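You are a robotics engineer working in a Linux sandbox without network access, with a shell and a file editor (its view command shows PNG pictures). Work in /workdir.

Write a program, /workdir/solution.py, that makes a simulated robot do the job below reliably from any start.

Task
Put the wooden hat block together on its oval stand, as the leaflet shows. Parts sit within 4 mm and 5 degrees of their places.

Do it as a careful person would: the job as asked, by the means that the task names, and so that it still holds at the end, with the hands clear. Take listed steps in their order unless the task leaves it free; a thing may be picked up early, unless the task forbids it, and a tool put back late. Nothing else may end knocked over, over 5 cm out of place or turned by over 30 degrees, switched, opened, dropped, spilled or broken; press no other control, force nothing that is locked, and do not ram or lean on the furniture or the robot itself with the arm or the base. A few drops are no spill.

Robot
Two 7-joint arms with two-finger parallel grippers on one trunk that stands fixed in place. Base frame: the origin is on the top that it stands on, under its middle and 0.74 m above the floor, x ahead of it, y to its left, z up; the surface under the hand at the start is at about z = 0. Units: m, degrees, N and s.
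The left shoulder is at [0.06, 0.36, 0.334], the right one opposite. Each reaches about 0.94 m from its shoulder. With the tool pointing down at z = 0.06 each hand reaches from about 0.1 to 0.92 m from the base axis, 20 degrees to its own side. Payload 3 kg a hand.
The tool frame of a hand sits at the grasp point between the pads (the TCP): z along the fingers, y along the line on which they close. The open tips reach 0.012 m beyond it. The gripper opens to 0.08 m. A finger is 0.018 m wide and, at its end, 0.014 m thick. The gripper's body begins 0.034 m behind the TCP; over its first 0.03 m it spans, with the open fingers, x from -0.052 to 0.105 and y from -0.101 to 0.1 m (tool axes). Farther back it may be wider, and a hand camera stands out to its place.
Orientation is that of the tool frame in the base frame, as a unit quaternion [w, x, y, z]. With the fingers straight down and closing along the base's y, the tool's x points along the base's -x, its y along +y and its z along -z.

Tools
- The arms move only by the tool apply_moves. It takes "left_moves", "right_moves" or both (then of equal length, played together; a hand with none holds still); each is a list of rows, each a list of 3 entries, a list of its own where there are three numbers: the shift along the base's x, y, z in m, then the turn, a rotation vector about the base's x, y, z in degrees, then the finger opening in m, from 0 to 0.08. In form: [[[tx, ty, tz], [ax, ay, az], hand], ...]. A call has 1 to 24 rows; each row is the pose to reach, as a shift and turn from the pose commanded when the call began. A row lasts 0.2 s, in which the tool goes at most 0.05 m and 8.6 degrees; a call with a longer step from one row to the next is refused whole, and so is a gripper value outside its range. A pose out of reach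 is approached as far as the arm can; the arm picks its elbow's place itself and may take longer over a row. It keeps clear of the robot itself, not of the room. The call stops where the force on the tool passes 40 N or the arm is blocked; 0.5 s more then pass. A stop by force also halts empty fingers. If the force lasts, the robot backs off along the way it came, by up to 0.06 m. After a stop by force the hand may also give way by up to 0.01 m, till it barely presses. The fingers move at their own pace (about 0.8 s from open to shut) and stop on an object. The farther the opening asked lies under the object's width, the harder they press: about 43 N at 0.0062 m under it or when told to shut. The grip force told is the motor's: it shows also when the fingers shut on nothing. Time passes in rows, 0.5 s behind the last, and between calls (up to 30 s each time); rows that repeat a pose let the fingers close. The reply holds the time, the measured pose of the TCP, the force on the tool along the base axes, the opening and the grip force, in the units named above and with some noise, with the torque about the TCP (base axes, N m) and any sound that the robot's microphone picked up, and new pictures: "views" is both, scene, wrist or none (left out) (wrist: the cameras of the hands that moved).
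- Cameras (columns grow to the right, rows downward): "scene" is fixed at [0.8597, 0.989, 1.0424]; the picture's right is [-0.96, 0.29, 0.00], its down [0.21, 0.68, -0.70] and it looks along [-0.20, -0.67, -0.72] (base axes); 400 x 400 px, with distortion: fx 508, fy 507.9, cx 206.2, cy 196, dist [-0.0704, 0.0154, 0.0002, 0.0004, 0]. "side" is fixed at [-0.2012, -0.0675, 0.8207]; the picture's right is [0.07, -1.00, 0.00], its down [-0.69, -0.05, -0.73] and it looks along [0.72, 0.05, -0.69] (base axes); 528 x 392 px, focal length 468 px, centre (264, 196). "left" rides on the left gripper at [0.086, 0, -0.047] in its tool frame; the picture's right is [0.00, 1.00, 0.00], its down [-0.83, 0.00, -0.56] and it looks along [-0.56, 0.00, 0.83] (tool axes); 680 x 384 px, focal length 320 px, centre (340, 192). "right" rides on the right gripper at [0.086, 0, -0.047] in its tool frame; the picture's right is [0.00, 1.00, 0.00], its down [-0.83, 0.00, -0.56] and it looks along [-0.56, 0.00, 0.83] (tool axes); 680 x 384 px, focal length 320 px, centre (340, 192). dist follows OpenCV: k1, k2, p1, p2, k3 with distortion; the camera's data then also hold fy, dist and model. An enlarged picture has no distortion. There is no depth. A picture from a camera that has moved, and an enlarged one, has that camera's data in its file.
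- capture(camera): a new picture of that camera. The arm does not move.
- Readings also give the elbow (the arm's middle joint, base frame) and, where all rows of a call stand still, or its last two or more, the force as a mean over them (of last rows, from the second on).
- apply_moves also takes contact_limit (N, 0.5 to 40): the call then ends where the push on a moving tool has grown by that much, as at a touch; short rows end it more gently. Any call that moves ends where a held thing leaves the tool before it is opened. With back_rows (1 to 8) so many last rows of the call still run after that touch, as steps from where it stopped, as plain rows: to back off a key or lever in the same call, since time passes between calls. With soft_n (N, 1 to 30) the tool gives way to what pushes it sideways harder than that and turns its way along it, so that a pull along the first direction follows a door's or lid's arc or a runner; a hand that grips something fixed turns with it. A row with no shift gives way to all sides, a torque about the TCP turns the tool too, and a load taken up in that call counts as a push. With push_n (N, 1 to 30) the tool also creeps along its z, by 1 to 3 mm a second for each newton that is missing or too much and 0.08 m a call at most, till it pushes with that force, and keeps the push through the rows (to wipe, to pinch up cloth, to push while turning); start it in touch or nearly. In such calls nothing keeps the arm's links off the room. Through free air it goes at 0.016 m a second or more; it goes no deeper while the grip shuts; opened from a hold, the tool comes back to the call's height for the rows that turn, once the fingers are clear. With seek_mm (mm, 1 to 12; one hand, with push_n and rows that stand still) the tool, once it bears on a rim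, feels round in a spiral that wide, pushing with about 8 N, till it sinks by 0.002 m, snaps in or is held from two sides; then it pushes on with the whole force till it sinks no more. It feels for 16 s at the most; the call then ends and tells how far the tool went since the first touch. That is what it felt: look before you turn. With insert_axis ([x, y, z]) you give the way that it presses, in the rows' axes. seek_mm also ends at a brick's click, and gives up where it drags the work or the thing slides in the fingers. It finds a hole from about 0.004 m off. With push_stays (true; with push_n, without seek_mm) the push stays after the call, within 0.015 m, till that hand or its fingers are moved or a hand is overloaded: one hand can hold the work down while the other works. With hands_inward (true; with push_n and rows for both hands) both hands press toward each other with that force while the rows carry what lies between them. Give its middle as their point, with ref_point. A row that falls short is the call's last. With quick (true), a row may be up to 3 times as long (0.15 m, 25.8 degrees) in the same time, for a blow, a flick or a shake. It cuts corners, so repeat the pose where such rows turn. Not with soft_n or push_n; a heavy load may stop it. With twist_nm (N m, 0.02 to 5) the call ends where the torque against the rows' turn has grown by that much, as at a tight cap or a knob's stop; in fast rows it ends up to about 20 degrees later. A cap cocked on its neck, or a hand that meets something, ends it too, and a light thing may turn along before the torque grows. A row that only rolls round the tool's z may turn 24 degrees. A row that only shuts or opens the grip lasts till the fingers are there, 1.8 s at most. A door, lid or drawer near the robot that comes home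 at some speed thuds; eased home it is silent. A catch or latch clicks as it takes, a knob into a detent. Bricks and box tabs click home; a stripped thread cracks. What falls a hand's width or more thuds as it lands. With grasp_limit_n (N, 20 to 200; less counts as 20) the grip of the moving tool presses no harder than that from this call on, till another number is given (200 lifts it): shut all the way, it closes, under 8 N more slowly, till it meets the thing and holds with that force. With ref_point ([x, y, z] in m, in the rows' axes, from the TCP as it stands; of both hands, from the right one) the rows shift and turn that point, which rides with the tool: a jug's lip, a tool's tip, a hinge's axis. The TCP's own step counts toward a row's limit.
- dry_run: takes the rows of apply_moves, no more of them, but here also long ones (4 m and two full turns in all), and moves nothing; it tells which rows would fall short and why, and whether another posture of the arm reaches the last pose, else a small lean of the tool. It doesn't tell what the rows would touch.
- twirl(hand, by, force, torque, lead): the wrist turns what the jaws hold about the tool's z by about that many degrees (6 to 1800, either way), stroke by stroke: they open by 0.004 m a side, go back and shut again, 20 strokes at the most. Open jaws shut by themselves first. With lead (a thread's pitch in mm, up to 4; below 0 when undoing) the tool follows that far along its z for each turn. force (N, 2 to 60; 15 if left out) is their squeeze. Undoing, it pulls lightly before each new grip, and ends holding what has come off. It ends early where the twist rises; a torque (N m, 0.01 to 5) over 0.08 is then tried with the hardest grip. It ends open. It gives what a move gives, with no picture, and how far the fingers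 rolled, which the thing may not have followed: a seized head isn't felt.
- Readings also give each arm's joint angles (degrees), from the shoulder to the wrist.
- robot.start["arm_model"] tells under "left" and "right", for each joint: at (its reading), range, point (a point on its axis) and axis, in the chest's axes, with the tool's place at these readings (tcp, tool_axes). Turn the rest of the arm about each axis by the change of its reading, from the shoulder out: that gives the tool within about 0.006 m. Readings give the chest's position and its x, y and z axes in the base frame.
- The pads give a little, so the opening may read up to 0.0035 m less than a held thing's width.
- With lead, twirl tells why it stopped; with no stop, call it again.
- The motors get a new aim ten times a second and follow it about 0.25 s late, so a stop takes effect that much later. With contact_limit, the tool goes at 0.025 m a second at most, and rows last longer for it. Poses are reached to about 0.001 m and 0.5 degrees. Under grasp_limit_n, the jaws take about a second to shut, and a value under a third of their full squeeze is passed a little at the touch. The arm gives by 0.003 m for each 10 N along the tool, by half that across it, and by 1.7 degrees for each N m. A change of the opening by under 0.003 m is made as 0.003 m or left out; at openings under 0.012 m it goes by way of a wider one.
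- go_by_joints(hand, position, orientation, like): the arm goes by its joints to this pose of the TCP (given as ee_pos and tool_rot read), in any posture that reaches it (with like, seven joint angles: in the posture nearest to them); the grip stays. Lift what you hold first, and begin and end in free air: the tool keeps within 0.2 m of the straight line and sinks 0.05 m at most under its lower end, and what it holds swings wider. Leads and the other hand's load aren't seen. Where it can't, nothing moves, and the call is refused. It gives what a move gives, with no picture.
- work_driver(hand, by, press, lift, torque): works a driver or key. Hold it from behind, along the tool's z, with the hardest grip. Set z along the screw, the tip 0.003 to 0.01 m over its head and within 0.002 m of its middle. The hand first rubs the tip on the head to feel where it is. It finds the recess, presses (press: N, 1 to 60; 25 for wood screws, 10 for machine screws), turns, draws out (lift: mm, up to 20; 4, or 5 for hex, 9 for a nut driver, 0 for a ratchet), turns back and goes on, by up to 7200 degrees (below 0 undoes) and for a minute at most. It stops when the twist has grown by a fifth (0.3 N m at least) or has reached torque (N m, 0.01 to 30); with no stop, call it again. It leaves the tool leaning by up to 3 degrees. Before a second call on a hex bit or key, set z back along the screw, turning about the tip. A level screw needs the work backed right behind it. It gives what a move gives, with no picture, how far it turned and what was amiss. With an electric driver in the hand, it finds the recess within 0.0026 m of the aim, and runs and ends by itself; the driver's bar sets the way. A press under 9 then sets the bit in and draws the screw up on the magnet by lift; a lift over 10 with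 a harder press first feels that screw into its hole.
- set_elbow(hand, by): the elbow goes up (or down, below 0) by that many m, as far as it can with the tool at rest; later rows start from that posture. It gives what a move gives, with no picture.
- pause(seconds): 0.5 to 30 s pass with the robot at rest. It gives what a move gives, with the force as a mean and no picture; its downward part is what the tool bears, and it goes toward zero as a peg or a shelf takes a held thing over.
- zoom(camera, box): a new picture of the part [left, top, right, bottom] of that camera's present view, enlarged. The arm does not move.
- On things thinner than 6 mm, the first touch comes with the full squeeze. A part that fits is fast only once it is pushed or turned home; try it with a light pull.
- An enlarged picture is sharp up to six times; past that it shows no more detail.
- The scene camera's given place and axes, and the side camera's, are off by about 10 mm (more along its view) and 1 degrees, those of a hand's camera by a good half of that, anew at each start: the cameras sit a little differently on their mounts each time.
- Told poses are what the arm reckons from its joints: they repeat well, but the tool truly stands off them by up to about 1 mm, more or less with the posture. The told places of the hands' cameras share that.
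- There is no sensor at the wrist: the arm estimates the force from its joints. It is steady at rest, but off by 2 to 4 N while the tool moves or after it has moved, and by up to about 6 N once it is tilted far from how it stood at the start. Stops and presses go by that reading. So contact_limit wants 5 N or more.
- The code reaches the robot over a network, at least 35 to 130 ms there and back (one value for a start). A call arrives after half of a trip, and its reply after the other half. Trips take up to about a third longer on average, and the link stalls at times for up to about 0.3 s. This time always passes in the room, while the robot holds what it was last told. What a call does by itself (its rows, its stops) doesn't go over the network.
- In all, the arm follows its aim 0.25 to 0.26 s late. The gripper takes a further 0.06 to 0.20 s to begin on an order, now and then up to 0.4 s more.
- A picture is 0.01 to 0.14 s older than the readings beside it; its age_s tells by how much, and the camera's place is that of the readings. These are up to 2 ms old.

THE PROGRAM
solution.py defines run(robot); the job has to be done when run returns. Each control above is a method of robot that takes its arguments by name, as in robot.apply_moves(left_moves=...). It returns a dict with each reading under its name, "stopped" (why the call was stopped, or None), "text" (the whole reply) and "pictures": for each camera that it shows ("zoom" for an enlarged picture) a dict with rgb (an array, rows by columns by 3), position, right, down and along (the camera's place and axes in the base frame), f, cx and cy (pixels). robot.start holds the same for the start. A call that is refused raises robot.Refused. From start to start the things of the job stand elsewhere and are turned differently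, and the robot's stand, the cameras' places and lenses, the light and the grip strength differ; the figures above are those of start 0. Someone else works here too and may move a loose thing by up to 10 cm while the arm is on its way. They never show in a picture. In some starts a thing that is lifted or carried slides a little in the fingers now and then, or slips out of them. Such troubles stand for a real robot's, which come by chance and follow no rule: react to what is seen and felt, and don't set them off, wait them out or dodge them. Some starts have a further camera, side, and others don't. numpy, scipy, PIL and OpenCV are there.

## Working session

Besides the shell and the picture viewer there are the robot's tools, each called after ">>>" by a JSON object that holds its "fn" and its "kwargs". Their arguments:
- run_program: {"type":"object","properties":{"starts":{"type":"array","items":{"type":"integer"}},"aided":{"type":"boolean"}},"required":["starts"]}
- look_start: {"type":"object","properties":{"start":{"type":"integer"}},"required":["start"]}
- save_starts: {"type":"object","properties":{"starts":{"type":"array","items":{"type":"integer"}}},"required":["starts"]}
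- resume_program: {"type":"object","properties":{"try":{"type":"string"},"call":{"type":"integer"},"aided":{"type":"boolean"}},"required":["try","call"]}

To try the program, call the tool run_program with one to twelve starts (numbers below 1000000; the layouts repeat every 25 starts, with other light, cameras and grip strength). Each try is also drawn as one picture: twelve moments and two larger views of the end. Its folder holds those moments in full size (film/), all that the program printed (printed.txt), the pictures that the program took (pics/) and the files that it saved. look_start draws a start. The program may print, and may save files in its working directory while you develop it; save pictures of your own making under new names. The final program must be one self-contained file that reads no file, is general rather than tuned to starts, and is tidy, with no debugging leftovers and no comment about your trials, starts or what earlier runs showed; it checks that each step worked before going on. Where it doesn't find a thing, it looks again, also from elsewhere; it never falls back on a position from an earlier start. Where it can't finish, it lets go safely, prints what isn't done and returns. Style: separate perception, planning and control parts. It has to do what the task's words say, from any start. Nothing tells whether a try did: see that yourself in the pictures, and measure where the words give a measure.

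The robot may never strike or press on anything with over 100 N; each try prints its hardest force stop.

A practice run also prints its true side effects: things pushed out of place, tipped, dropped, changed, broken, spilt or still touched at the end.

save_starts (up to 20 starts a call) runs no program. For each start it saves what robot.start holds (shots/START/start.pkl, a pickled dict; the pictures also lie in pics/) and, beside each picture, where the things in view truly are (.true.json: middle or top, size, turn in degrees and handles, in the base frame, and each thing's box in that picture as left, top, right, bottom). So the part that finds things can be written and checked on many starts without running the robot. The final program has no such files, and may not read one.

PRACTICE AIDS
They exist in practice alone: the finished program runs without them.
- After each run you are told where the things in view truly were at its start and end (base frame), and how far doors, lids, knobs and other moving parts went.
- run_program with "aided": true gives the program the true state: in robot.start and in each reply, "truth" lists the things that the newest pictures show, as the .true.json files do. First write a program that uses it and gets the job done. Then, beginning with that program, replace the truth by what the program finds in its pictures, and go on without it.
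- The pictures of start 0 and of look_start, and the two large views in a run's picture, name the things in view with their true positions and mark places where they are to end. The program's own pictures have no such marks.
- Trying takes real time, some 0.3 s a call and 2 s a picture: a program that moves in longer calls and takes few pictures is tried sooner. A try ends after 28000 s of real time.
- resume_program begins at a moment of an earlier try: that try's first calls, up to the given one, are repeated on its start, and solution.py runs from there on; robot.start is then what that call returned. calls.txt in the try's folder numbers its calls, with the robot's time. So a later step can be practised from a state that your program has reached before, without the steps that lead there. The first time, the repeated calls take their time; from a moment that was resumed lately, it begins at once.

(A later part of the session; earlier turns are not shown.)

```bash
cd /workdir; wc -l src/* dev/*; ls runs | tail -20; cat runs/016_start9/printed.txt | tail -20; ls runs/016_start9; free -m
```

```text
   132 src/a_geometry.py
   277 src/b_models.py
   170 src/c_perception.py
   306 src/c_search.py
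   150 src/d_grasps.py
   318 src/d_planning.py
    74 src/e_control.py
   255 src/f_job.py
     8 dev/build.py
    26 dev/e1.py
    24 dev/e2.py
    10 dev/e3.py
    17 dev/e4.py
    46 dev/e5.py
    37 dev/e6.py
    18 dev/e7.py
    15 dev/fit1.py
    22 dev/fit2.py
    56 dev/fit3.py
    60 dev/kin0.py
     3 dev/lg.sh
  1682 dev/lib.py
    47 dev/log.py
    14 dev/mont.py
    13 dev/rec.py
   176 dev/shapes_fit.py
    10 dev/show.py
    12 dev/sum.py
    16 dev/t1.py
    32 dev/t2.py
    19 dev/t3.py
    24 dev/t4.py
    11 dev/t5.py
    19 dev/t6.py
    24 dev/t7.py
    31 dev/t8.py
    17 dev/t_kin.py
    10 dev/tmp_a.py
    58 dev/tools.py
    39 dev/xlib.py
  4278 total
015_start0
015_start10
015_start3
015_start4
015_start5
015_start6
015_start7
015_start9
016_start0
016_start10
016_start11
016_start12
016_start13
016_start14
016_start15
016_start16
016_start17
016_start18
016_start4
016_start9
calls.txt
film
film.png
log.txt
pics
printed.txt
solution.py
               total        used        free      shared  buff/cache   available
Mem:            3984         334        3372          13         502        3650
Swap:              0           0           0
```

```bash
cd /workdir; cat src/a_geometry.py src/b_models.py
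```

```text
import itertools
from collections import Counter
from dataclasses import dataclass
from functools import cached_property

import cv2
import numpy as np
from scipy.linalg import block_diag
from scipy.spatial import ConvexHull, cKDTree
from scipy.spatial.transform import Rotation

# ======================================================================================
# Geometry: poses are 4 x 4 matrices, lengths are in metres and angles in degrees
# ======================================================================================

X, Y, Z = np.eye(3)


def unit(v):
    v = np.asarray(v, float)
    return v / np.maximum(np.linalg.norm(v, axis=-1, keepdims=True), 1e-12)


def pose(position=(0, 0, 0), rotation=None):
    T = np.eye(4)
    T[:3, 3] = position
    if rotation is not None:
        T[:3, :3] = rotation
    return T


def turn(axis, degrees):
    return pose(rotation=cv2.Rodrigues(np.radians(degrees) * unit(axis))[0])


def inverse(T):
    return pose(-T[:3, :3].T @ T[:3, 3], T[:3, :3].T)


def apply(T, points):
    return np.asarray(points) @ T[:3, :3].T + T[:3, 3]


def shifted(T, shift):
    return pose(shift) @ T


def spun(T, centre, degrees, axis=Z):
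    """T turned about an axis through the centre."""
    return pose(centre) @ turn(axis, degrees) @ pose(-centre) @ T


def nudged(T, twist):
    """T shifted by twist[:3] and turned about its own origin by twist[3:] (radians)."""
    return pose(T[:3, 3] + twist[:3], cv2.Rodrigues(np.asarray(twist[3:], float))[0] @ T[:3, :3])


def twist_between(A, B):
    """The twist that nudges A into B."""
    return np.r_[B[:3, 3] - A[:3, 3], Rotation.from_matrix(B[:3, :3] @ A[:3, :3].T).as_rotvec()]


def gap_between(A, B):
    """Distance and angle from one pose to another."""
    twist = twist_between(A, B)
    return np.linalg.norm(twist[:3]), np.degrees(np.linalg.norm(twist[3:]))


def between(A, B, share):
    return nudged(A, share * twist_between(A, B))


def angle_between(a, b):
    return np.degrees(np.arccos(np.clip(unit(a) @ unit(b), -1, 1)))


def heading(v):
    return np.degrees(np.arctan2(v[1], v[0]))


def box_corners(low, high):
    return np.array(list(itertools.product(*zip(low, high))), float)


def passes_within(eye, points, centre, radius):
    """Which of the lines from the eye to the points come that near to the centre."""
    rays = points - eye
    reach = np.clip(rays @ (centre - eye) / (rays * rays).sum(1), 0, 1)
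    return np.linalg.norm(eye + reach[:, None] * rays - centre, axis=1) < radius


class Solid:
    """A convex body, kept as its corners and its faces' planes."""

    def __init__(self, points):
        self.hull = ConvexHull(points)
        self.corners = self.hull.points[self.hull.vertices]
        planes = self.hull.equations
        self.planes = planes[np.unique(planes.round(4), axis=0, return_index=True)[1]]
        self.centre = (self.corners.min(0) + self.corners.max(0)) / 2
        self.radius = np.linalg.norm(self.corners - self.centre, axis=1).max()

    def distance(self, points):
        """How far outside the points lie at least; below zero inside."""
        return (points @ self.planes[:, :3].T + self.planes[:, 3]).max(-1)

    def hides(self, eye, points, grow=0.0):
        """Which of the sight lines from the eye to the points pass through the body."""
        near = passes_within(eye, points, self.centre, self.radius + max(2 * grow, 0))
        hidden = np.zeros(len(points), bool)
        if near.any():
            height = self.planes[:, :3] @ eye + self.planes[:, 3] - grow
            rate = (points[near] - eye) @ self.planes[:, :3].T
            crossing = -height / np.where(np.abs(rate) < 1e-12, 1e-12, rate)
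            enter = np.where(rate <= -1e-12, crossing, 0).max(1)
            leave = np.where(rate > -1e-12, crossing, 1).min(1)
            hidden[near] = np.maximum(enter, 0) < np.minimum(leave, 1)
        return hidden

    def skin(self, spacing):
        """Points all over the surface, about that far apart."""
        points = []
        for a, b, c in self.hull.points[self.hull.simplices]:
            n = int(np.ceil(max(np.linalg.norm(b - a), np.linalg.norm(c - a), np.linalg.norm(c - b)) / spacing * 1.5))
            i, j = np.nonzero(np.add.outer(np.arange(n + 1), np.arange(n + 1)) <= n)
            points.append(a + np.outer(i / n, b - a) + np.outer(j / n, c - a))
        return thinned(np.vstack([self.corners] + points), spacing)


def thinned(points, spacing):
    return points[np.sort(np.unique(np.round(points / spacing), axis=0, return_index=True)[1])]



# ======================================================================================
# Models: the things of the job and the robot
# ======================================================================================

class Shape:
    """A rigid thing, as convex solids that block and hide, and as edges that can be seen.

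    A loft is a stack of closed rings; a mark is a line on a face, with that face's normal.
    """

    def __init__(self, name, lofts, marks=(), rings_per_solid=None, marks_only=False):
        self.name = name
        edges = [] if marks_only else [self._loft_edges(np.array(loft, float)) for loft in lofts]
        for line, normal in marks:
            edges.append((np.stack([line[:-1], line[1:]], 1), np.tile(normal, (len(line) - 1, 2, 1))))
        self.ends, self.normals = (np.concatenate(column) for column in zip(*edges))
        bend = (self.normals[:, 0] * self.normals[:, 1]).sum(1)
        self.sharp = bend < 0.6
        self.sharp[len(bend) - sum(len(line) - 1 for line, _ in marks):] = True
        self.solids = []
        for loft in lofts:
            step = rings_per_solid or len(loft)
            self.solids += [Solid(np.vstack(loft[i:i + step + 1])) for i in range(0, len(loft) - 1, step)]
        self.corners = np.vstack([solid.corners for solid in self.solids])
        self.core = np.array([solid.corners.mean(0) for solid in self.solids])
        self.low, self.high = self.corners.min(0), self.corners.max(0)
        self.middle = (self.low + self.high) / 2

    @staticmethod
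    def _loft_edges(rings):
        beside = np.roll(rings, -1, 1)
        centres = rings.mean(1, keepdims=True)
        faces = unit(np.cross(beside[1:] - rings[:-1], rings[1:] - beside[:-1]))
        faces *= np.sign((faces * (rings[:-1] - centres[:-1])).sum())
        caps = unit(np.cross(rings - centres, beside - centres).sum(1, keepdims=True))
        caps *= np.sign((caps[0] * (centres[1] - centres[0])).sum())
        layers = np.concatenate([np.broadcast_to(-caps[:1], rings[:1].shape), faces,
                                 np.broadcast_to(caps[-1:], rings[:1].shape)])
        ends = [np.stack([rings[:-1], rings[1:]], 2), np.stack([rings, beside], 2)]
        normals = [np.stack([faces, np.roll(faces, 1, 1)], 2), np.stack([layers[:-1], layers[1:]], 2)]
        return tuple(np.concatenate([a.reshape(-1, 2, 3) for a in pair]) for pair in (ends, normals))

    def distance(self, points):
        return np.min([solid.distance(points) for solid in self.solids], 0)

    def hides(self, eye, points, grow):
        hidden = np.zeros(len(points), bool)
        if passes_within(eye, points, self.middle, np.linalg.norm(self.high - self.middle)).any():
            for solid in self.solids:
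                hidden |= solid.hides(eye, points, grow)
        return hidden

    @cached_property
    def skin(self):
        return thinned(np.vstack([solid.skin(0.01) for solid in self.solids]), 0.008)


def arc(a, b, z, angles):
    return np.c_[a * np.cos(angles), b * np.sin(angles), np.full(len(angles), z)]


def oval(a, b, z, count):
    return arc(a, b, z, np.arange(count) * 2 * np.pi / count)


def oblong(a, b, z):
    return np.array([[a, b, z], [-a, b, z], [-a, -b, z], [a, -b, z]])


def closed(ring):
    return np.vstack([ring, ring[:1]])


BOARD_TOP = 0.011
STAND_TOP = 0.0158
PEG = np.array([0.0635, 0.0784, 0.0])
PEG_TOP = 0.0377
BRIM_TOP = 0.030
BRIM_INSIDE = (0.0906, 0.0757)
BRIM_OUTSIDE = (0.1326, 0.1176)
CROWN_TOP = 0.1037
SLOT = (0.036, 0.025)
KNOB_RADIUS = 0.011

# Where each part's origin, the middle of its foot, lies on the stand.
SEATS = {"brim half": np.array([0.066, 0, 0]), "long crown piece": np.array([0, 0.05, 0]),
         "short crown piece": np.array([0.063, 0, 0]), "key piece": np.zeros(3)}


def crown_levels():
    """Half axes and height of the crown's oval, from its foot up over its shoulder."""
    shoulder = np.linspace(0, np.pi / 2, 8)
    return [(0.0899, 0.0748, 0.0)] + [(0.05 + 0.0399 * c, 0.0361 + 0.0387 * c, CROWN_TOP - 0.0336 * (1 - s))
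                                      for c, s in zip(np.cos(shoulder), np.sin(shoulder))]


def long_shape():
    rings = [arc(a, b, z, np.pi / 2 + np.arccos(SLOT[1] / b) * np.linspace(-1, 1, 21)) for a, b, z in crown_levels()]
    return Shape("long crown piece", [np.array(rings) - SEATS["long crown piece"]])


def short_shape():
    rings = [np.vstack([[SLOT[0], -SLOT[1], z], arc(a, b, z, np.arcsin(SLOT[1] / b) * np.linspace(-1, 1, 9)),
                        [SLOT[0], SLOT[1], z]]) for a, b, z in crown_levels()]
    return Shape("short crown piece", [np.array(rings) - SEATS["short crown piece"]])


def key_shape():
    block = [oblong(SLOT[0] - 0.002, SLOT[1] - 0.002, 0), oblong(*SLOT, 0.005), oblong(*SLOT, CROWN_TOP)]
    knob = [oval(r, r, z, 20) for r, z in ((KNOB_RADIUS, 0.111), (KNOB_RADIUS, 0.122), (KNOB_RADIUS - 0.002, 0.124))]
    return Shape("key piece", [block, knob])


def brim_shape():
    (ia, ib), (oa, ob) = BRIM_INSIDE, BRIM_OUTSIDE
    section = [(ia, ib, 0), (oa, ob, 0.0007), (oa, ob, 0.0116), (ia + 0.002, ib + 0.002, BRIM_TOP), (ia, ib, 0.028)]
    rings = np.stack([arc(*corner, np.linspace(-np.pi / 2, np.pi / 2, 49)) for corner in section], 1)
    holes = []
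    for side in (-1, 1):
        normal = unit(Z + 0.46 * unit([0.48, 0.88 * side, 0]))
        rim = closed(oval(0.0044, 0.0044, 0, 12))
        rim[:, 2] = 0.0232 - rim @ normal / normal[2]
        holes.append((rim + PEG * [1, side, 1] - SEATS["brim half"], normal))
    return Shape("brim half", [rings - SEATS["brim half"]], holes, rings_per_solid=4)


def stand_shape():
    plate = [oval(0.1367, 0.1217, z, 72) for z in (0.0018, STAND_TOP)]
    peg = np.array([oval(r, r, z, 12) for r, z in ((0.004, STAND_TOP), (0.004, PEG_TOP - 0.004), (0.002, PEG_TOP))])
    return Shape("stand", [plate] + [peg + PEG * [i, j, 1] for i in (-1, 1) for j in (-1, 1)])


def board_shape():
    felt = closed(oblong(0.4044, 0.1494, BOARD_TOP))
    return Shape("board", [[oblong(0.41, 0.155, z) for z in (0, BOARD_TOP)]], [(felt, Z)], marks_only=True)


# The leaflet's leaning page, and the ovals printed on it: middle and half axes.
PAGE = pose((0.0955, 0, 0)) @ turn(Y, 63) @ turn(Z, 90)
PRINTED_OVALS = ((0.1257, 0.0673, 0.058, 0.0528), (-0.0255, 0.063, 0.0685, 0.042), (-0.1506, 0.193, 0.0455, 0.0252))


def printed_ovals(scale=1.0):
    return [apply(PAGE, scale * oval(a, b, 0, 24) + [u, v, 0]) for u, v, a, b in PRINTED_OVALS]


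def leaflet_shape():
    ends = [[(0.0955, y, 0), (-0.0393, y, 0.2646), (-0.0965, y, 0)] for y in (-0.21, 0.21)]
    plan, hat, stand = printed_ovals()
    lines = [closed(plan), closed(printed_ovals(0.625)[0]), hat[12:], closed(stand)]
    return Shape("leaflet", [ends], [(line, PAGE[:3, 2]) for line in lines], marks_only=True)


BOARD, STAND, LEAFLET = board_shape(), stand_shape(), leaflet_shape()
BRIM, LONG, SHORT, KEY = brim_shape(), long_shape(), short_shape(), key_shape()
LEAFLET_ORDER = (BRIM, BRIM, LONG, LONG, SHORT, SHORT, KEY)

HANDS = ("left", "right")
FULL_OPENING = 0.08
CAMERA_ON_TOOL = pose((0.086, 0, -0.047)) @ turn(Y, -34.25) @ turn(Z, 90)
MAST = Solid(box_corners((-0.1, -0.06, 0), (0.03, 0.06, 0.9)))


def other(hand):
    return HANDS[hand == "left"]


class Gripper:
    """The gripper's surface in the tool frame, as one cloud of points for each convex piece."""

    FINGER = Solid([(x * half, y, z) for x in (-1, 1) for half, thick, z in
                    ((0.009, 0.0145, 0.012), (0.0105, 0.027, -0.021), (0.0105, 0.027, -0.034))
                    for y in (0, thick)]).skin(0.004)
    BODY = [Solid(corners).skin(0.009) for corners in (
        np.vstack([oblong(0.02, 0.1, -0.034), oblong(0.032, 0.103, -0.06), oblong(0.032, 0.103, -0.1)]),
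        box_corners((-0.052, -0.02, -0.075), (-0.03, 0.02, -0.04)),
        box_corners((0.07, -0.016, -0.078), (0.115, 0.016, -0.036)),
        box_corners((0.03, -0.01, -0.1), (0.09, 0.01, -0.06)))]

    @classmethod
    def fingers(cls, opening):
        return [(cls.FINGER + opening / 2 * Y) * [1, side, 1] for side in (-1, 1)]

    @classmethod
    def points(cls, opening):
        return np.vstack(cls.fingers(opening) + cls.BODY)


class Chain:
    """The kinematics of one arm. Every method works on many postures at once."""

    EASY = np.array([0.0, -10.0, 0.0, 130.0, 0.0, 62.0, 0.0])
    RADII = np.array([0.09, 0.072, 0.08, 0.065, 0.058])
    BALL = 1.12 * unit([p for p in itertools.product((-1, 0, 1), repeat=3) if any(p)])

    def __init__(self, model, chest):
        self.zero = np.array(model["at"])
        self.low, self.high = np.array(model["range"]).T
        self.points = apply(chest, model["point"])
        self.axes = unit(model["axis"]) @ chest[:3, :3].T
        self.tool = chest @ pose(model["tcp"], Rotation.from_matrix(np.array(model["tool_axes"]).T).as_matrix())
        self.shoulder = self.points[0]

    def forward(self, q):
        """The joints' points and axes and the tool's pose."""
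        angles = np.radians(np.atleast_2d(q) - self.zero)
        T = np.tile(np.eye(4), (len(angles), 1, 1))
        points, axes = np.empty((2, len(angles), 7, 3))
        for j, (point, axis) in enumerate(zip(self.points, self.axes)):
            points[:, j] = T[:, :3, :3] @ point + T[:, :3, 3]
            axes[:, j] = T[:, :3, :3] @ axis
            K = np.cross(np.eye(3), axis)
            a = angles[:, j, None, None]
            step = np.zeros_like(T)
            step[:, :3, :3] = np.eye(3) + np.sin(a) * K + (1 - np.cos(a)) * (K @ K)
            step[:, :3, 3] = point - step[:, :3, :3] @ point
            step[:, 3, 3] = 1
            T = T @ step
        return points, axes, T @ self.tool

    def links(self, q):
        """Both ends of each link, and the tool's pose."""
        points, _, T = self.forward(q)
        shoulder, upper, elbow, wrist = points[:, 0], points[:, 2], points[:, 3], points[:, 4]
        tcp, axis = T[:, :3, 3], T[:, :3, 2]
        ends = [(shoulder * [1, 1, 0], shoulder), (shoulder, upper), (elbow + 0.13 * (upper - shoulder), wrist),
                (wrist, tcp - 0.207 * axis), (tcp - 0.22 * axis, tcp - 0.14 * axis)]
        return np.array(ends).transpose(2, 0, 1, 3), T

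    def balls(self, q):
        """Centres and radii of balls that cover the moving links."""
        ends = self.links(q)[0][:, 1:]
        return np.linspace(ends[:, :, 0], ends[:, :, 1], 6, axis=2).reshape(len(ends), -1, 3), np.repeat(self.RADII[1:], 6)

    def clouds(self, q, opening):
        """The arm with its gripper in one posture, as a cloud of points for each convex piece."""
        (ends,), (T,) = self.links(q)
        return ([(pair[:, None] + radius * self.BALL).reshape(-1, 3) for pair, radius in zip(ends, self.RADII)]
                + [apply(T, cloud) for cloud in Gripper.fingers(opening) + Gripper.BODY])

    def follow(self, q, goals, rounds=12, ease=0.0):
        """Postures near q that reach the goals, and whether they do."""
        goals = np.reshape(goals, (-1, 4, 4))
        q = np.array(np.broadcast_to(q, (len(goals), 7)), float)
        for left in range(rounds, -1, -1):
            points, axes, T = self.forward(q)
            spin = Rotation.from_matrix(goals[:, :3, :3] @ T[:, :3, :3].transpose(0, 2, 1)).as_rotvec()
            error = np.c_[goals[:, :3, 3] - T[:, :3, 3], 0.3 * spin]
            if not left:
                return q, np.linalg.norm(error, axis=1) < 0.002
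            J = np.concatenate([np.cross(axes, T[:, None, :3, 3] - points), 0.3 * axes], 2)
            pull = np.radians(self.EASY - q) * [0, 0.5, 1, 0, 0.3, 0, 0] * ease * (left > 3)
            error = error - np.einsum("nji,nj->ni", J, pull)
            step = pull + (J @ np.linalg.solve(J.transpose(0, 2, 1) @ J + 2e-4 * np.eye(6), error[..., None]))[..., 0]
            step /= np.maximum(1, np.abs(step).max(1, keepdims=True) / 0.5)
            q = np.clip(q + np.degrees(step), self.low + 4, self.high - 4)

    def postures(self, goals):
        """For each goal the easy, elbow-up posture, and whether it reaches."""
        goals = np.reshape(goals, (-1, 4, 4))
        q = np.tile(self.EASY, (len(goals), 1))
        reach = goals[:, :3, 3] - 0.2 * goals[:, :3, 2] - self.shoulder
        ahead = self.forward(self.EASY)[2][0, :3, 3] - self.shoulder
        q[:, 0] = np.degrees(np.arctan2(reach[:, 1], reach[:, 0]) - np.arctan2(ahead[1], ahead[0])) * self.axes[0, 2]
        _, axes, T = self.forward(q)
        quats = Rotation.from_matrix(goals[:, :3, :3] @ T[:, :3, :3].transpose(0, 2, 1)).as_quat()
        roll = np.degrees(2 * np.arctan2((quats[:, :3] * axes[:, 6]).sum(1), quats[:, 3]))
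        middle = (self.low[6] + self.high[6]) / 2
        q[:, 6] = (roll - middle + 180) % 360 - 180 + middle
        return self.follow(q, goals, rounds=22, ease=0.4)

    def strain(self, q):
        """Zero for postures well inside the joints' ranges, one at a limit or with the arm stretched out."""
        room = np.minimum(q - self.low - [0, 0, 0, 25, 0, 0, 0], self.high - q)
        return np.clip(1 - room / [30, 20, 30, 20, 30, 25, 35], 0, None).max(-1)
```

```bash
cd /workdir; cat src/c_perception.py src/c_search.py
```

```text
# ======================================================================================
# Perception: the models' edges are fitted to the pictures, along with the cameras' mounts
# ======================================================================================

def spread(shift, tilt, rise=None, spin=None):
    """The covariance of a pose that is unsure by so many metres and degrees."""
    return np.diag(np.r_[shift, shift, shift if rise is None else rise,
                         np.radians([tilt, tilt, tilt if spin is None else spin])] ** 2)


@dataclass(eq=False)
class Estimate:
    """A pose that pictures can correct: of a thing, or the error of a camera. None while it is unknown."""
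    shape: Shape = None
    pose: np.ndarray = None


class View:
    """A picture of a hand camera, with the robot's own image marked."""

    def __init__(self, picture, mount, robot_clouds):
        self.f, self.centre = picture["f"], np.array([picture["cx"], picture["cy"]]) - 0.5
        axes = Rotation.from_matrix(np.c_[picture["right"], picture["down"], picture["along"]])
        self.told = pose(picture["position"], axes.as_matrix())
        self.mount, self.error = mount, Estimate(pose=np.eye(4))
        self.rgb = cv2.GaussianBlur(np.float32(picture["rgb"]) / 255, (0, 0), 0.7)
        self.levels = {0.5: cv2.cvtColor(self.rgb, cv2.COLOR_RGB2Lab) * np.float32([1, 1.3, 1.3])}
        self.size = np.array(self.rgb.shape[1::-1])
        self.clear = np.zeros(self.rgb.shape[:2], np.float32)
        self.clear[3:-3, 3:-3] = 1
        for cloud in robot_clouds:
            local = apply(inverse(self.pose), cloud)
            local = local[local[:, 2] > 0.04]
            if len(local) > 2:
                outline = cv2.convexHull(np.int32(self.pixels(local)))
                cv2.fillConvexPoly(self.clear, outline, 0)
                cv2.polylines(self.clear, [outline], True, 0, int(min(0.008 * self.f / local[:, 2].mean(), 200)) + 1)

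    @property
    def pose(self):
        return self.told @ self.mount.pose @ self.error.pose

    def blurred(self, pace):
        """The picture in Lab colours, smooth enough to be sampled every so many pixels."""
        if pace not in self.levels:
            self.levels[pace] = cv2.GaussianBlur(self.levels[0.5], (0, 0), 1.4 * np.sqrt(pace ** 2 - 0.25))
        return self.levels[pace]

    def pixels(self, local):
        return local[..., :2] / np.maximum(local[..., 2:], 1e-3) * self.f + self.centre

    def project(self, points):
        return self.pixels(apply(inverse(self.pose), points))

    @staticmethod
    def sample(image, pixels, how=cv2.INTER_LINEAR):
        grid = np.float32(pixels).reshape(len(pixels), -1, 2)
        return cv2.remap(image, grid, None, how).reshape(pixels.shape[:-1] + image.shape[2:])

    def shows(self, pixels):
        return self.sample(self.clear, pixels, cv2.INTER_NEAREST) > 0


@dataclass
class Sighting:
    """Points on a thing's edges, and where the nearest edges of one picture lie."""
    view: View
    thing: Estimate
    points: np.ndarray
    across: np.ndarray
    found: np.ndarray
    weights: np.ndarray
    reach: float
    slack: np.ndarray

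    def misses(self):
        return ((self.view.project(apply(self.thing.pose, self.points)) - self.found) * self.across).sum(1)

    def rates(self):
        """How the misses change as the thing, the camera's mount or this one view is nudged."""
        camera, world = self.view.pose, apply(self.thing.pose, self.points)
        local = apply(inverse(camera), world)
        rate = np.c_[self.across, -(self.across * local[:, :2]).sum(1) / local[:, 2]] * self.view.f / local[:, 2:]
        by_camera = -np.c_[rate, np.cross(local, rate)]
        rate = rate @ camera[:3, :3].T
        return {self.thing: np.c_[rate, np.cross(world - self.thing.pose[:3, 3], rate)],
                self.view.mount: by_camera, self.view.error: by_camera}

    def hits(self):
        return self.weights * np.exp(-0.5 * (self.misses() / self.slack) ** 2)


def edge_points(view, thing, others):
    """Points along the outline and the creases that the view should show, with the edges' directions."""
    shape, eye = thing.shape, view.pose[:3, 3]
    facing = (shape.normals * unit(apply(inverse(thing.pose), eye) - shape.ends.mean(1))[:, None]).sum(2)
    local = apply(inverse(view.pose) @ thing.pose, shape.ends)
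    drawn = (facing.prod(1) < 0) | (shape.sharp & (facing.min(1) > 0.12))
    drawn &= local[..., 2].min(1) > 0.025
    ends, runs = shape.ends[drawn], np.diff(view.pixels(local[drawn]), axis=1)[:, 0]
    lengths = np.linalg.norm(runs, axis=1)
    stations = np.arange(2, lengths.sum(), 4 + view.f / 500)
    if not len(stations):
        return np.empty((0, 3)), np.empty((0, 2))
    edge = np.searchsorted(np.cumsum(lengths), stations)
    back = ((np.cumsum(lengths)[edge] - stations) / lengths[edge])[:, None]
    points = ends[edge, 0] * back + ends[edge, 1] * (1 - back)
    world = apply(thing.pose, points)
    seen = np.flatnonzero(view.shows(view.project(world)))
    for blocker in {thing, *others}:
        into = inverse(blocker.pose)
        seen = seen[~blocker.shape.hides(apply(into, eye), apply(into, world[seen]), -0.0006)]
    return points[seen], unit(runs[edge[seen]])


def sight(view, thing, others, reach):
    """Looks for the thing's edges within about so many millimetres of where they should be."""
    points, along = edge_points(view, thing, others)
    if len(points) < 3:
        return None
    local = apply(inverse(view.pose) @ thing.pose, points)
    pixels, across, per_mm = view.pixels(local), along[:, ::-1] * [1, -1], 0.001 * view.f / local[:, 2]
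    reach = np.clip(reach * np.median(per_mm), 2.5, 45)
    pace = 2 ** (max(round(2 * np.log2(reach / 7)), -2) / 2)
    offsets = np.arange(-reach - 3 * pace, reach + 3.1 * pace, pace)
    line = pixels[:, None] + offsets[:, None] * across[:, None]
    image = view.blurred(pace)
    profile = sum(view.sample(image, line + k * along[:, None], cv2.INTER_CUBIC) for k in (-2, -1, 0, 1, 2)) / 5
    slope = np.linalg.norm(profile[:, 2:] - profile[:, :-2], axis=2) * view.shows(line[:, 1:-1])
    before, at, after, offsets = slope[:, :-2], slope[:, 1:-1], slope[:, 2:], offsets[2:-2]
    merit = np.minimum(at, 24 * pace) * (at >= before) * (at > after) * (before * after > 0)
    merit = merit * np.exp(-0.5 * (offsets / (0.7 * reach)) ** 2)
    best = np.arange(len(points)), merit.argmax(1)
    vertex = 0.5 * (before[best] - after[best]) / np.minimum(before[best] - 2 * at[best] + after[best], -1e-6)
    found = pixels + (offsets[best[1]] + pace * np.clip(vertex, -0.5, 0.5))[:, None] * across
    weights = np.clip((at[best] - 1.2) / 4, 0, 1) * (merit[best] > 0)
    return Sighting(view, thing, points, across, found, weights, reach, np.hypot(1, 0.55 * per_mm))


def sight_all(views, things, others, reach):
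    return [s for view in views for thing in things if (s := sight(view, thing, others, reach))]


def adjust(estimates, information, views, things, others, reaches):
    """Moves the estimates till the things' edges lie on those of the pictures; returns what is then known."""
    priors = [estimate.pose for estimate in estimates]
    slots = {estimate: 6 * i + np.arange(6) for i, estimate in enumerate(estimates)}
    for reach in reaches:
        sightings = sight_all(views, things, others, reach)
        for _ in range(2):
            known = information.copy()
            pull = information @ np.concatenate([twist_between(p, e.pose) for p, e in zip(priors, estimates)])
            for s in sightings:
                misses, rates = s.misses(), {e: rate for e, rate in s.rates().items() if e in slots}
                where, J = np.concatenate([slots[e] for e in rates]), np.hstack(list(rates.values()))
                blur = np.maximum(s.reach / 2.5, 0.9 * s.slack)
                weights = s.weights / (1 + (misses / blur) ** 2) ** 2 / np.maximum(blur, 1.2 * s.slack) ** 2
                known[np.ix_(where, where)] += J.T @ (J * weights[:, None])
                pull[where] += J.T @ (weights * misses)
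            for estimate, twist in zip(estimates, np.linalg.solve(known, -pull).reshape(-1, 6)):
                estimate.pose = nudged(estimate.pose, twist)
    return known


def support(views, thing, others):
    """How many points of the thing's edges the views should show, and the share that they do."""
    hits = np.concatenate([np.empty(0)] + [s.hits() for s in sight_all(views, [thing], others, 2)])
    return len(hits), hits.sum() / max(len(hits), 1)


# ======================================================================================
# Perception: searching the table for the things, and keeping track of them
# ======================================================================================

def tints(view):
    """How yellow and how red each pixel is, whatever its brightness."""
    red, green, blue = np.log(view.rgb + 0.02).transpose(2, 0, 1)
    return np.dstack([(red + green) / 2 - blue, red - green])


def table_tint(views):
    """The commonest tint among the brighter pixels."""
    bright = np.vstack([tints(v)[(v.clear > 0) & (v.rgb[..., 1] > np.median(v.rgb[..., 1])) & (v.rgb[..., 0] < 0.97)]
                        for v in views])
    counts, edges = np.histogram(bright[:, 0], 60, (-0.15, 0.45))
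    peak = edges[np.convolve(counts, np.ones(3), "same").argmax()] + 0.005
    return np.median(bright[np.abs(bright[:, 0] - peak) < 0.02], 0)


def colour_masks(view, table):
    yellow, red = (tints(view) - table).transpose(2, 0, 1)
    wood = ((yellow > 0.09) | (red > 0.12)) & (yellow < 0.72)
    dark = wood & (red > 0.7 * yellow)
    felt = (yellow < -0.07) & (yellow > -0.25)
    board = cv2.morphologyEx(np.uint8(wood | felt), cv2.MORPH_CLOSE, np.ones((5, 5))) > 0
    return {"pale": wood & ~dark, "dark": dark, "wood": wood, "board": board, "table": ~wood & (yellow > -0.06),
            "unsure": wood | (view.rgb[..., 0] > 0.97)}


class Volume:
    """The space over the table, in cells, with the pixels that look through each of them."""

    CELL = 0.006
    LOW = np.array([-0.1, -0.9, 0.002])
    COUNTS = (185, 300, 34)

    def __init__(self, views):
        self.views = views
        tables = {mount: table_tint([v for v in views if v.mount is mount]) for mount in {v.mount for v in views}}
        self.masks = [colour_masks(view, tables[view.mount]) for view in views]
        cells = np.float32(self.LOW + self.CELL * np.indices(self.COUNTS).reshape(3, -1).T)
        self.pixels = [np.float32(view.project(cells)).reshape(self.COUNTS[0], -1, 2) for view in views]

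    def evidence(self, colour, known=()):
        """From -1 to 1: how well the pictures agree that a cell has the colour and isn't a known thing."""
        votes = seen = 0
        for view, masks, pixels in zip(self.views, self.masks, self.pixels):
            vote = np.float32(np.where(masks[colour], 1, np.where(masks["unsure"], 0, -4))) * view.clear
            for thing in known:
                for solid in thing.shape.solids:
                    outline = cv2.convexHull(np.int32(view.project(apply(thing.pose, solid.corners)).round()))
                    cv2.fillConvexPoly(vote, outline, 0)
            vote = view.sample(vote, pixels, cv2.INTER_NEAREST)
            votes, seen = votes + vote, seen + (vote != 0)
        return np.clip(votes / (seen + 1), -1, 1).reshape(self.COUNTS)

    @cached_property
    def table_top(self):
        """Which columns of cells stand on the table."""
        bare = cv2.morphologyEx(np.uint8(self.evidence("table")[..., 0] > 0.3), cv2.MORPH_OPEN, np.ones((5, 5)))
        patches = [c for c in cv2.findContours(bare, cv2.RETR_EXTERNAL, cv2.CHAIN_APPROX_SIMPLE)[0]
                   if cv2.contourArea(c) * self.CELL ** 2 > 0.01]
        if not patches:
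            return np.ones(bare.shape, bool)
        return cv2.fillConvexPoly(0 * bare, cv2.convexHull(np.vstack(patches)), 1) > 0

    def index(self, points):
        return np.round(points / self.CELL).astype(int) @ [self.COUNTS[1] * self.COUNTS[2], self.COUNTS[2], 1]


class Pattern:
    """Points that have a thing's colour and points round it that haven't, and the ways it can rest.

    Colour alone can't tell a pose from its twins, which are turned about the vertical by so many degrees.
    """

    def __init__(self, shape, colour, downs=(-Z,), twins=(0,), yaws=range(0, 360, 10), points=None):
        self.shape, self.colour, self.twins, self.yaws = shape, colour, twins, yaws
        self.inside, self.outside = (p[::len(p) // 120 + 1] for p in points or self._filling(shape))
        self.anchor = self.inside[np.linalg.norm(self.inside - self.inside.mean(0), axis=1).argmin()]
        rests = [turn(np.cross(down, -Z) if abs(down[2]) < 1 else X, angle_between(down, -Z)) for down in downs]
        self.rests = [shifted(rest, -apply(rest, shape.corners)[:, 2].min() * Z) for rest in rests]

    @staticmethod
    def _filling(shape):
        points = np.random.default_rng(0).uniform(shape.low - 0.02, shape.high + 0.02, (6000, 3))
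        depth = shape.distance(points)
        return points[depth < -0.003], points[(depth > 0.006) & (depth < 0.016) & (points[:, 2] > 0)]

    def _matches(self, volume, evidence, rest):
        """Scores and poses of the best few places for the thing in one way of resting."""
        level = int(round((apply(rest, self.anchor)[2] - volume.LOW[2]) / volume.CELL))
        spots = np.argwhere((evidence[..., level] > 0.25) & volume.table_top)
        spots = spots[::len(spots) // 2500 + 1]
        spots = np.c_[spots, np.full(len(spots), level)] * volume.CELL
        poses = [turn(Z, yaw) @ rest for yaw in self.yaws]

        def mean(T, points):
            offsets = volume.index((points - self.anchor) @ T[:3, :3].T)
            return evidence.take(volume.index(spots)[:, None] + offsets, mode="clip").mean(1)

        scores = np.array([mean(T, self.inside) - 0.6 * mean(T, self.outside) for T in poses])
        for _ in range(4 if len(spots) else 0):
            yaw, spot = np.unravel_index(scores.argmax(), scores.shape)
            shift = (spots[spot] + volume.LOW - apply(poses[yaw], self.anchor)) * [1, 1, 0]
            yield scores[yaw, spot], shifted(poses[yaw], shift)
            scores[:, np.linalg.norm(spots - spots[spot], axis=1) < 0.04] = -2

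    def proposals(self, volume, evidence, floors, thorough):
        """Poses worth fitting: the best few, or the best of each way of resting at each likely place."""
        matches = [(score, i, T) for i, rest in enumerate(self.rests) for floor in floors
                   for score, T in self._matches(volume, evidence, shifted(rest, floor * Z)) if score > 0.2]
        places, chosen = [], {}
        for _, rest, T in sorted(matches, key=lambda match: -match[0]):
            middle = apply(T, self.inside.mean(0))
            near = [i for i, place in enumerate(places) if np.linalg.norm((middle - place)[:2]) < 0.04]
            places += [] if near else [middle]
            chosen.setdefault((near[0] if near else len(places) - 1, rest), (T, middle))
        kept = [match for (place, _), match in chosen.items() if place < 5] if thorough else list(chosen.values())[:5]
        twins = range(0, 360, 45) if thorough and len(self.twins) > 2 else self.twins
        return [spun(T, middle, yaw) for T, middle in kept for yaw in twins]


def frame_points(a, b):
    """Points along an oblong at about the height of the board."""
    corners = closed(oblong(a, b, 0.009))
    return np.linspace(corners[:-1], corners[1:], 16).reshape(-1, 3)


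PATTERNS = {pattern.shape: pattern for pattern in (
    Pattern(BOARD, "board", yaws=range(0, 180, 2), points=(frame_points(0.392, 0.137), frame_points(0.428, 0.173))),
    Pattern(LEAFLET, "wood", yaws=range(0, 360, 3),
            points=(np.vstack(printed_ovals(0.3) + printed_ovals(0.7)), np.vstack(printed_ovals(1.25)))),
    Pattern(STAND, "pale", yaws=range(0, 180, 10)),
    Pattern(BRIM, "dark", (-Z, Z)),
    Pattern(LONG, "pale", (-Z, Y, -Y), twins=(0, 180)),
    Pattern(SHORT, "pale", (-Z, Y, -Y, X, -X), twins=(0, 90, 180, 270)),
    Pattern(KEY, "pale", (-Z, X, Y), twins=(0, 90, 180, 270)))}


@dataclass
class Effort:
    """One round of the search: the heights that things may rest on, and how widely their edges are sought."""
    floors: list
    thorough: bool
    reaches: tuple


class Scene:
    """Where the things are believed to be, how the cameras sit on the hands, and how sure all that is."""

    ON_TABLE = spread(0.01, 0.05, rise=0.0005, spin=5)
    ANYHOW = spread(0.01, 8)
    FLAT = spread(0.001, 0.02, rise=0.0002, spin=1)
    RELEASED = spread(0.003, 3)
    SLIDING = spread(0.0003, 0, rise=0, spin=0.15)
    ROCKING = spread(0.0004, 0.3)
    VIEW_ERROR = spread(0.0004, 0.06)
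    COARSE = (24, 24, 17, 12, 8, 5, 3)
    FINE = (8, 5, 3, 2)
    EFFORTS = (Effort([0.005], False, COARSE), Effort([0.005], True, COARSE),
               Effort([0.005], True, (48, 48, 34) + COARSE), Effort([0.026, 0.045], True, (34,) + COARSE))

    def __init__(self):
        self.mounts = {hand: Estimate(pose=np.eye(4)) for hand in HANDS}
        self.board, self.leaflet, self.stand = Estimate(BOARD), Estimate(LEAFLET), Estimate(STAND)
        self.parts = [Estimate(shape) for shape in LEAFLET_ORDER]
        self.things = [self.board, self.leaflet, self.stand] + self.parts
        self.slots = {e: 6 * i + np.arange(6) for i, e in enumerate(list(self.mounts.values()) + self.things)}
        self.doubt = block_diag(*[spread(0.006, 0.7)] * len(self.slots))
        self.level, self.last_seen = set(), {}

    def found(self):
        return [thing for thing in self.things if thing.pose is not None]

    def missing(self):
        return [thing for thing in self.things if thing.pose is None]

    def assume(self, thing, T, doubt):
        """Forgets what was known of a thing's pose, and takes it to be T."""
        thing.pose = T
        self.level.discard(thing)
        self.doubt[self.slots[thing]] = self.doubt[:, self.slots[thing]] = 0
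        self.loosen(thing, doubt)

    def loosen(self, thing, doubt):
        self.doubt[np.ix_(self.slots[thing], self.slots[thing])] += doubt

    def correct(self, views, reaches, learn=True):
        """Fits the mounts and all found things to the views."""
        things = self.found()
        estimates = list(self.mounts.values()) + things
        where = np.concatenate([self.slots[e] for e in estimates])
        information = np.linalg.inv(block_diag(self.doubt[np.ix_(where, where)], *[self.VIEW_ERROR] * len(views)))
        known = adjust(estimates + [view.error for view in views], information, views, things, things, reaches)
        if learn:
            self.doubt[np.ix_(where, where)] = np.linalg.inv(known)[:len(where), :len(where)]

    def track(self, views, hold=None):
        """Follows the things in new views. One that isn't where it was is fitted anew, or else goes missing."""
        for thing in self.found():
            self.loosen(thing, self.SLIDING if thing in self.level else self.ROCKING)
        self.correct(views, (5, 3, 1.5), learn=False)
        for thing in self.found():
            count, share = support(views, thing, self.found())
            least, needed = (100, 0.4) if thing in self.level else (30, 0.55)
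            if count > least and share < needed:
                self._refit(views, thing, share, hold if hold and hold.part is thing else None)
        self.correct(views, (2, 1.2))

    def _refit(self, views, thing, share, hold):
        last, starts = thing.pose, [thing.pose]
        if hold:
            tool = last @ hold.grasp
            starts += [shifted(spun(last, tool[:3, 3], swing, tool[:3, 1]), -sunk * Z)
                       for swing in (0, -12, 12, -25, 25) for sunk in (0.003, 0.012)]
        thing.pose = None
        guesses = [self._guess(views, thing.shape, T, reaches, hold and self.in_hand(T, hold.grasp, 3))
                   for T in starts for reaches in (self.COARSE, self.FINE)]
        best = max(guesses, key=lambda guess: self._merit(views, guess))
        if self._merit(views, best) > max(0.62, share + 0.15):
            self.assume(thing, best.pose, self.in_hand(best.pose, hold.grasp) if hold else self._first_doubt(thing.shape))
        elif hold:
            thing.pose = last
        else:
            self.lose(thing, last)

    def lose(self, thing, last):
        thing.pose, self.last_seen[thing] = None, last

    @staticmethod
    def in_hand(T, grasp, freedom=1):
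        """The doubt about a held part's pose: it can slide and swing between the pads, and do little else."""
        axes = (T @ grasp)[:3, :3]
        rates = block_diag(axes, axes)
        rates[:3, 3:] = np.cross(axes.T, -T[:3, :3] @ grasp[:3, 3]).T
        loose = np.r_[0.0025 * freedom, 0.0005, 0.0025 * freedom, np.radians([0.8, 3 * freedom, 0.8])]
        return rates @ np.diag(loose ** 2) @ rates.T

    def settle(self, thing, floor):
        """Makes use of knowing that a thing stands flat at that height."""
        self.assume(thing, pose(thing.pose[:3, 3] * [1, 1, 0] + floor * Z) @ turn(Z, heading(thing.pose[:3, 0])), self.FLAT)
        self.level.add(thing)

    def search(self, views, hints=()):
        """Finds the missing things: the board first, since it shows how the cameras sit. Hints are tried first."""
        hints = [Estimate(thing.shape, T) for thing, T in self.last_seen.items() if thing.pose is None] + list(hints)
        self._accept_best(views, [self._guess(views, hint.shape, hint.pose, self.FINE) for hint in hints], 0.65)
        if self.board.pose is None:
            guesses = self._guesses(Volume(views), [BOARD], self.EFFORTS[0])
            if not guesses:
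                return
            self._accept(self.board, max(guesses, key=lambda guess: self._merit(views, guess)), views, self.COARSE)
        volume = Volume(views) if self.missing() else None
        for effort in self.EFFORTS:
            for shapes in ((STAND, BRIM), (LEAFLET,), (LONG,), (KEY, SHORT)):
                shapes = [shape for shape in shapes if any(thing.shape is shape for thing in self.missing())]
                self._accept_best(views, self._guesses(volume, shapes, effort), 0.6 if LEAFLET in shapes else 0.68)
        self.correct(views, (5, 2))
        for thing, floor in ((self.board, 0), (self.leaflet, 0), (self.stand, BOARD_TOP)):
            if thing.pose is not None and abs(thing.pose[2, 3] - floor) < 0.004 and angle_between(thing.pose[:3, 2], Z) < 2:
                self.settle(thing, floor)

    def _first_doubt(self, shape):
        return self.ON_TABLE if shape in (BOARD, LEAFLET) else self.ANYHOW

    def _guess(self, views, shape, T, reaches, doubt=None):
        """A thing of that shape, drawn from T to the pictures' edges."""
        guess = Estimate(shape, T)
        adjust([guess], np.linalg.inv(self._first_doubt(shape) if doubt is None else doubt), views, [guess], self.found(), reaches)
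        return guess

    def _guesses(self, volume, shapes, effort):
        known = [thing for thing in self.found() if thing is not self.board]
        guesses = []
        for shape in shapes:
            pattern, floors = PATTERNS[shape], [0.0] if shape in (BOARD, LEAFLET) else effort.floors
            proposals = pattern.proposals(volume, volume.evidence(pattern.colour, known), floors, effort.thorough)
            guesses += [self._guess(volume.views, shape, T, effort.reaches) for T in proposals]
        return guesses

    def _merit(self, views, guess):
        """The share of a guess's edges that the pictures show; nothing where it runs into another thing."""
        points = apply(guess.pose, np.vstack([guess.shape.skin, guess.shape.core]))
        depths = [thing.shape.distance(apply(inverse(thing.pose), points)).min() for thing in self.found()]
        if min(depths + [points[:, 2].min()]) < -0.005:
            return 0.0
        count, share = support(views, guess, self.found())
        return share * count / (count + 10)

    def _accept_best(self, views, guesses, needed):
        """Accepts guesses one by one, the best first, each judged among the things accepted before."""
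        while True:
            wanted = {thing.shape: thing for thing in self.missing()}
            merits = {guess: self._merit(views, guess) for guess in guesses if guess.shape in wanted}
            if max(merits.values(), default=0) < needed:
                return
            best = max(merits, key=merits.get)
            guesses = [guess for guess, merit in merits.items() if merit > 0.4 and guess is not best]
            self._accept(wanted[best.shape], best, views, (12, 8, 5))

    def _accept(self, thing, guess, views, reaches):
        self.assume(thing, guess.pose, self._first_doubt(thing.shape))
        self.correct(views, reaches, learn=False)
```

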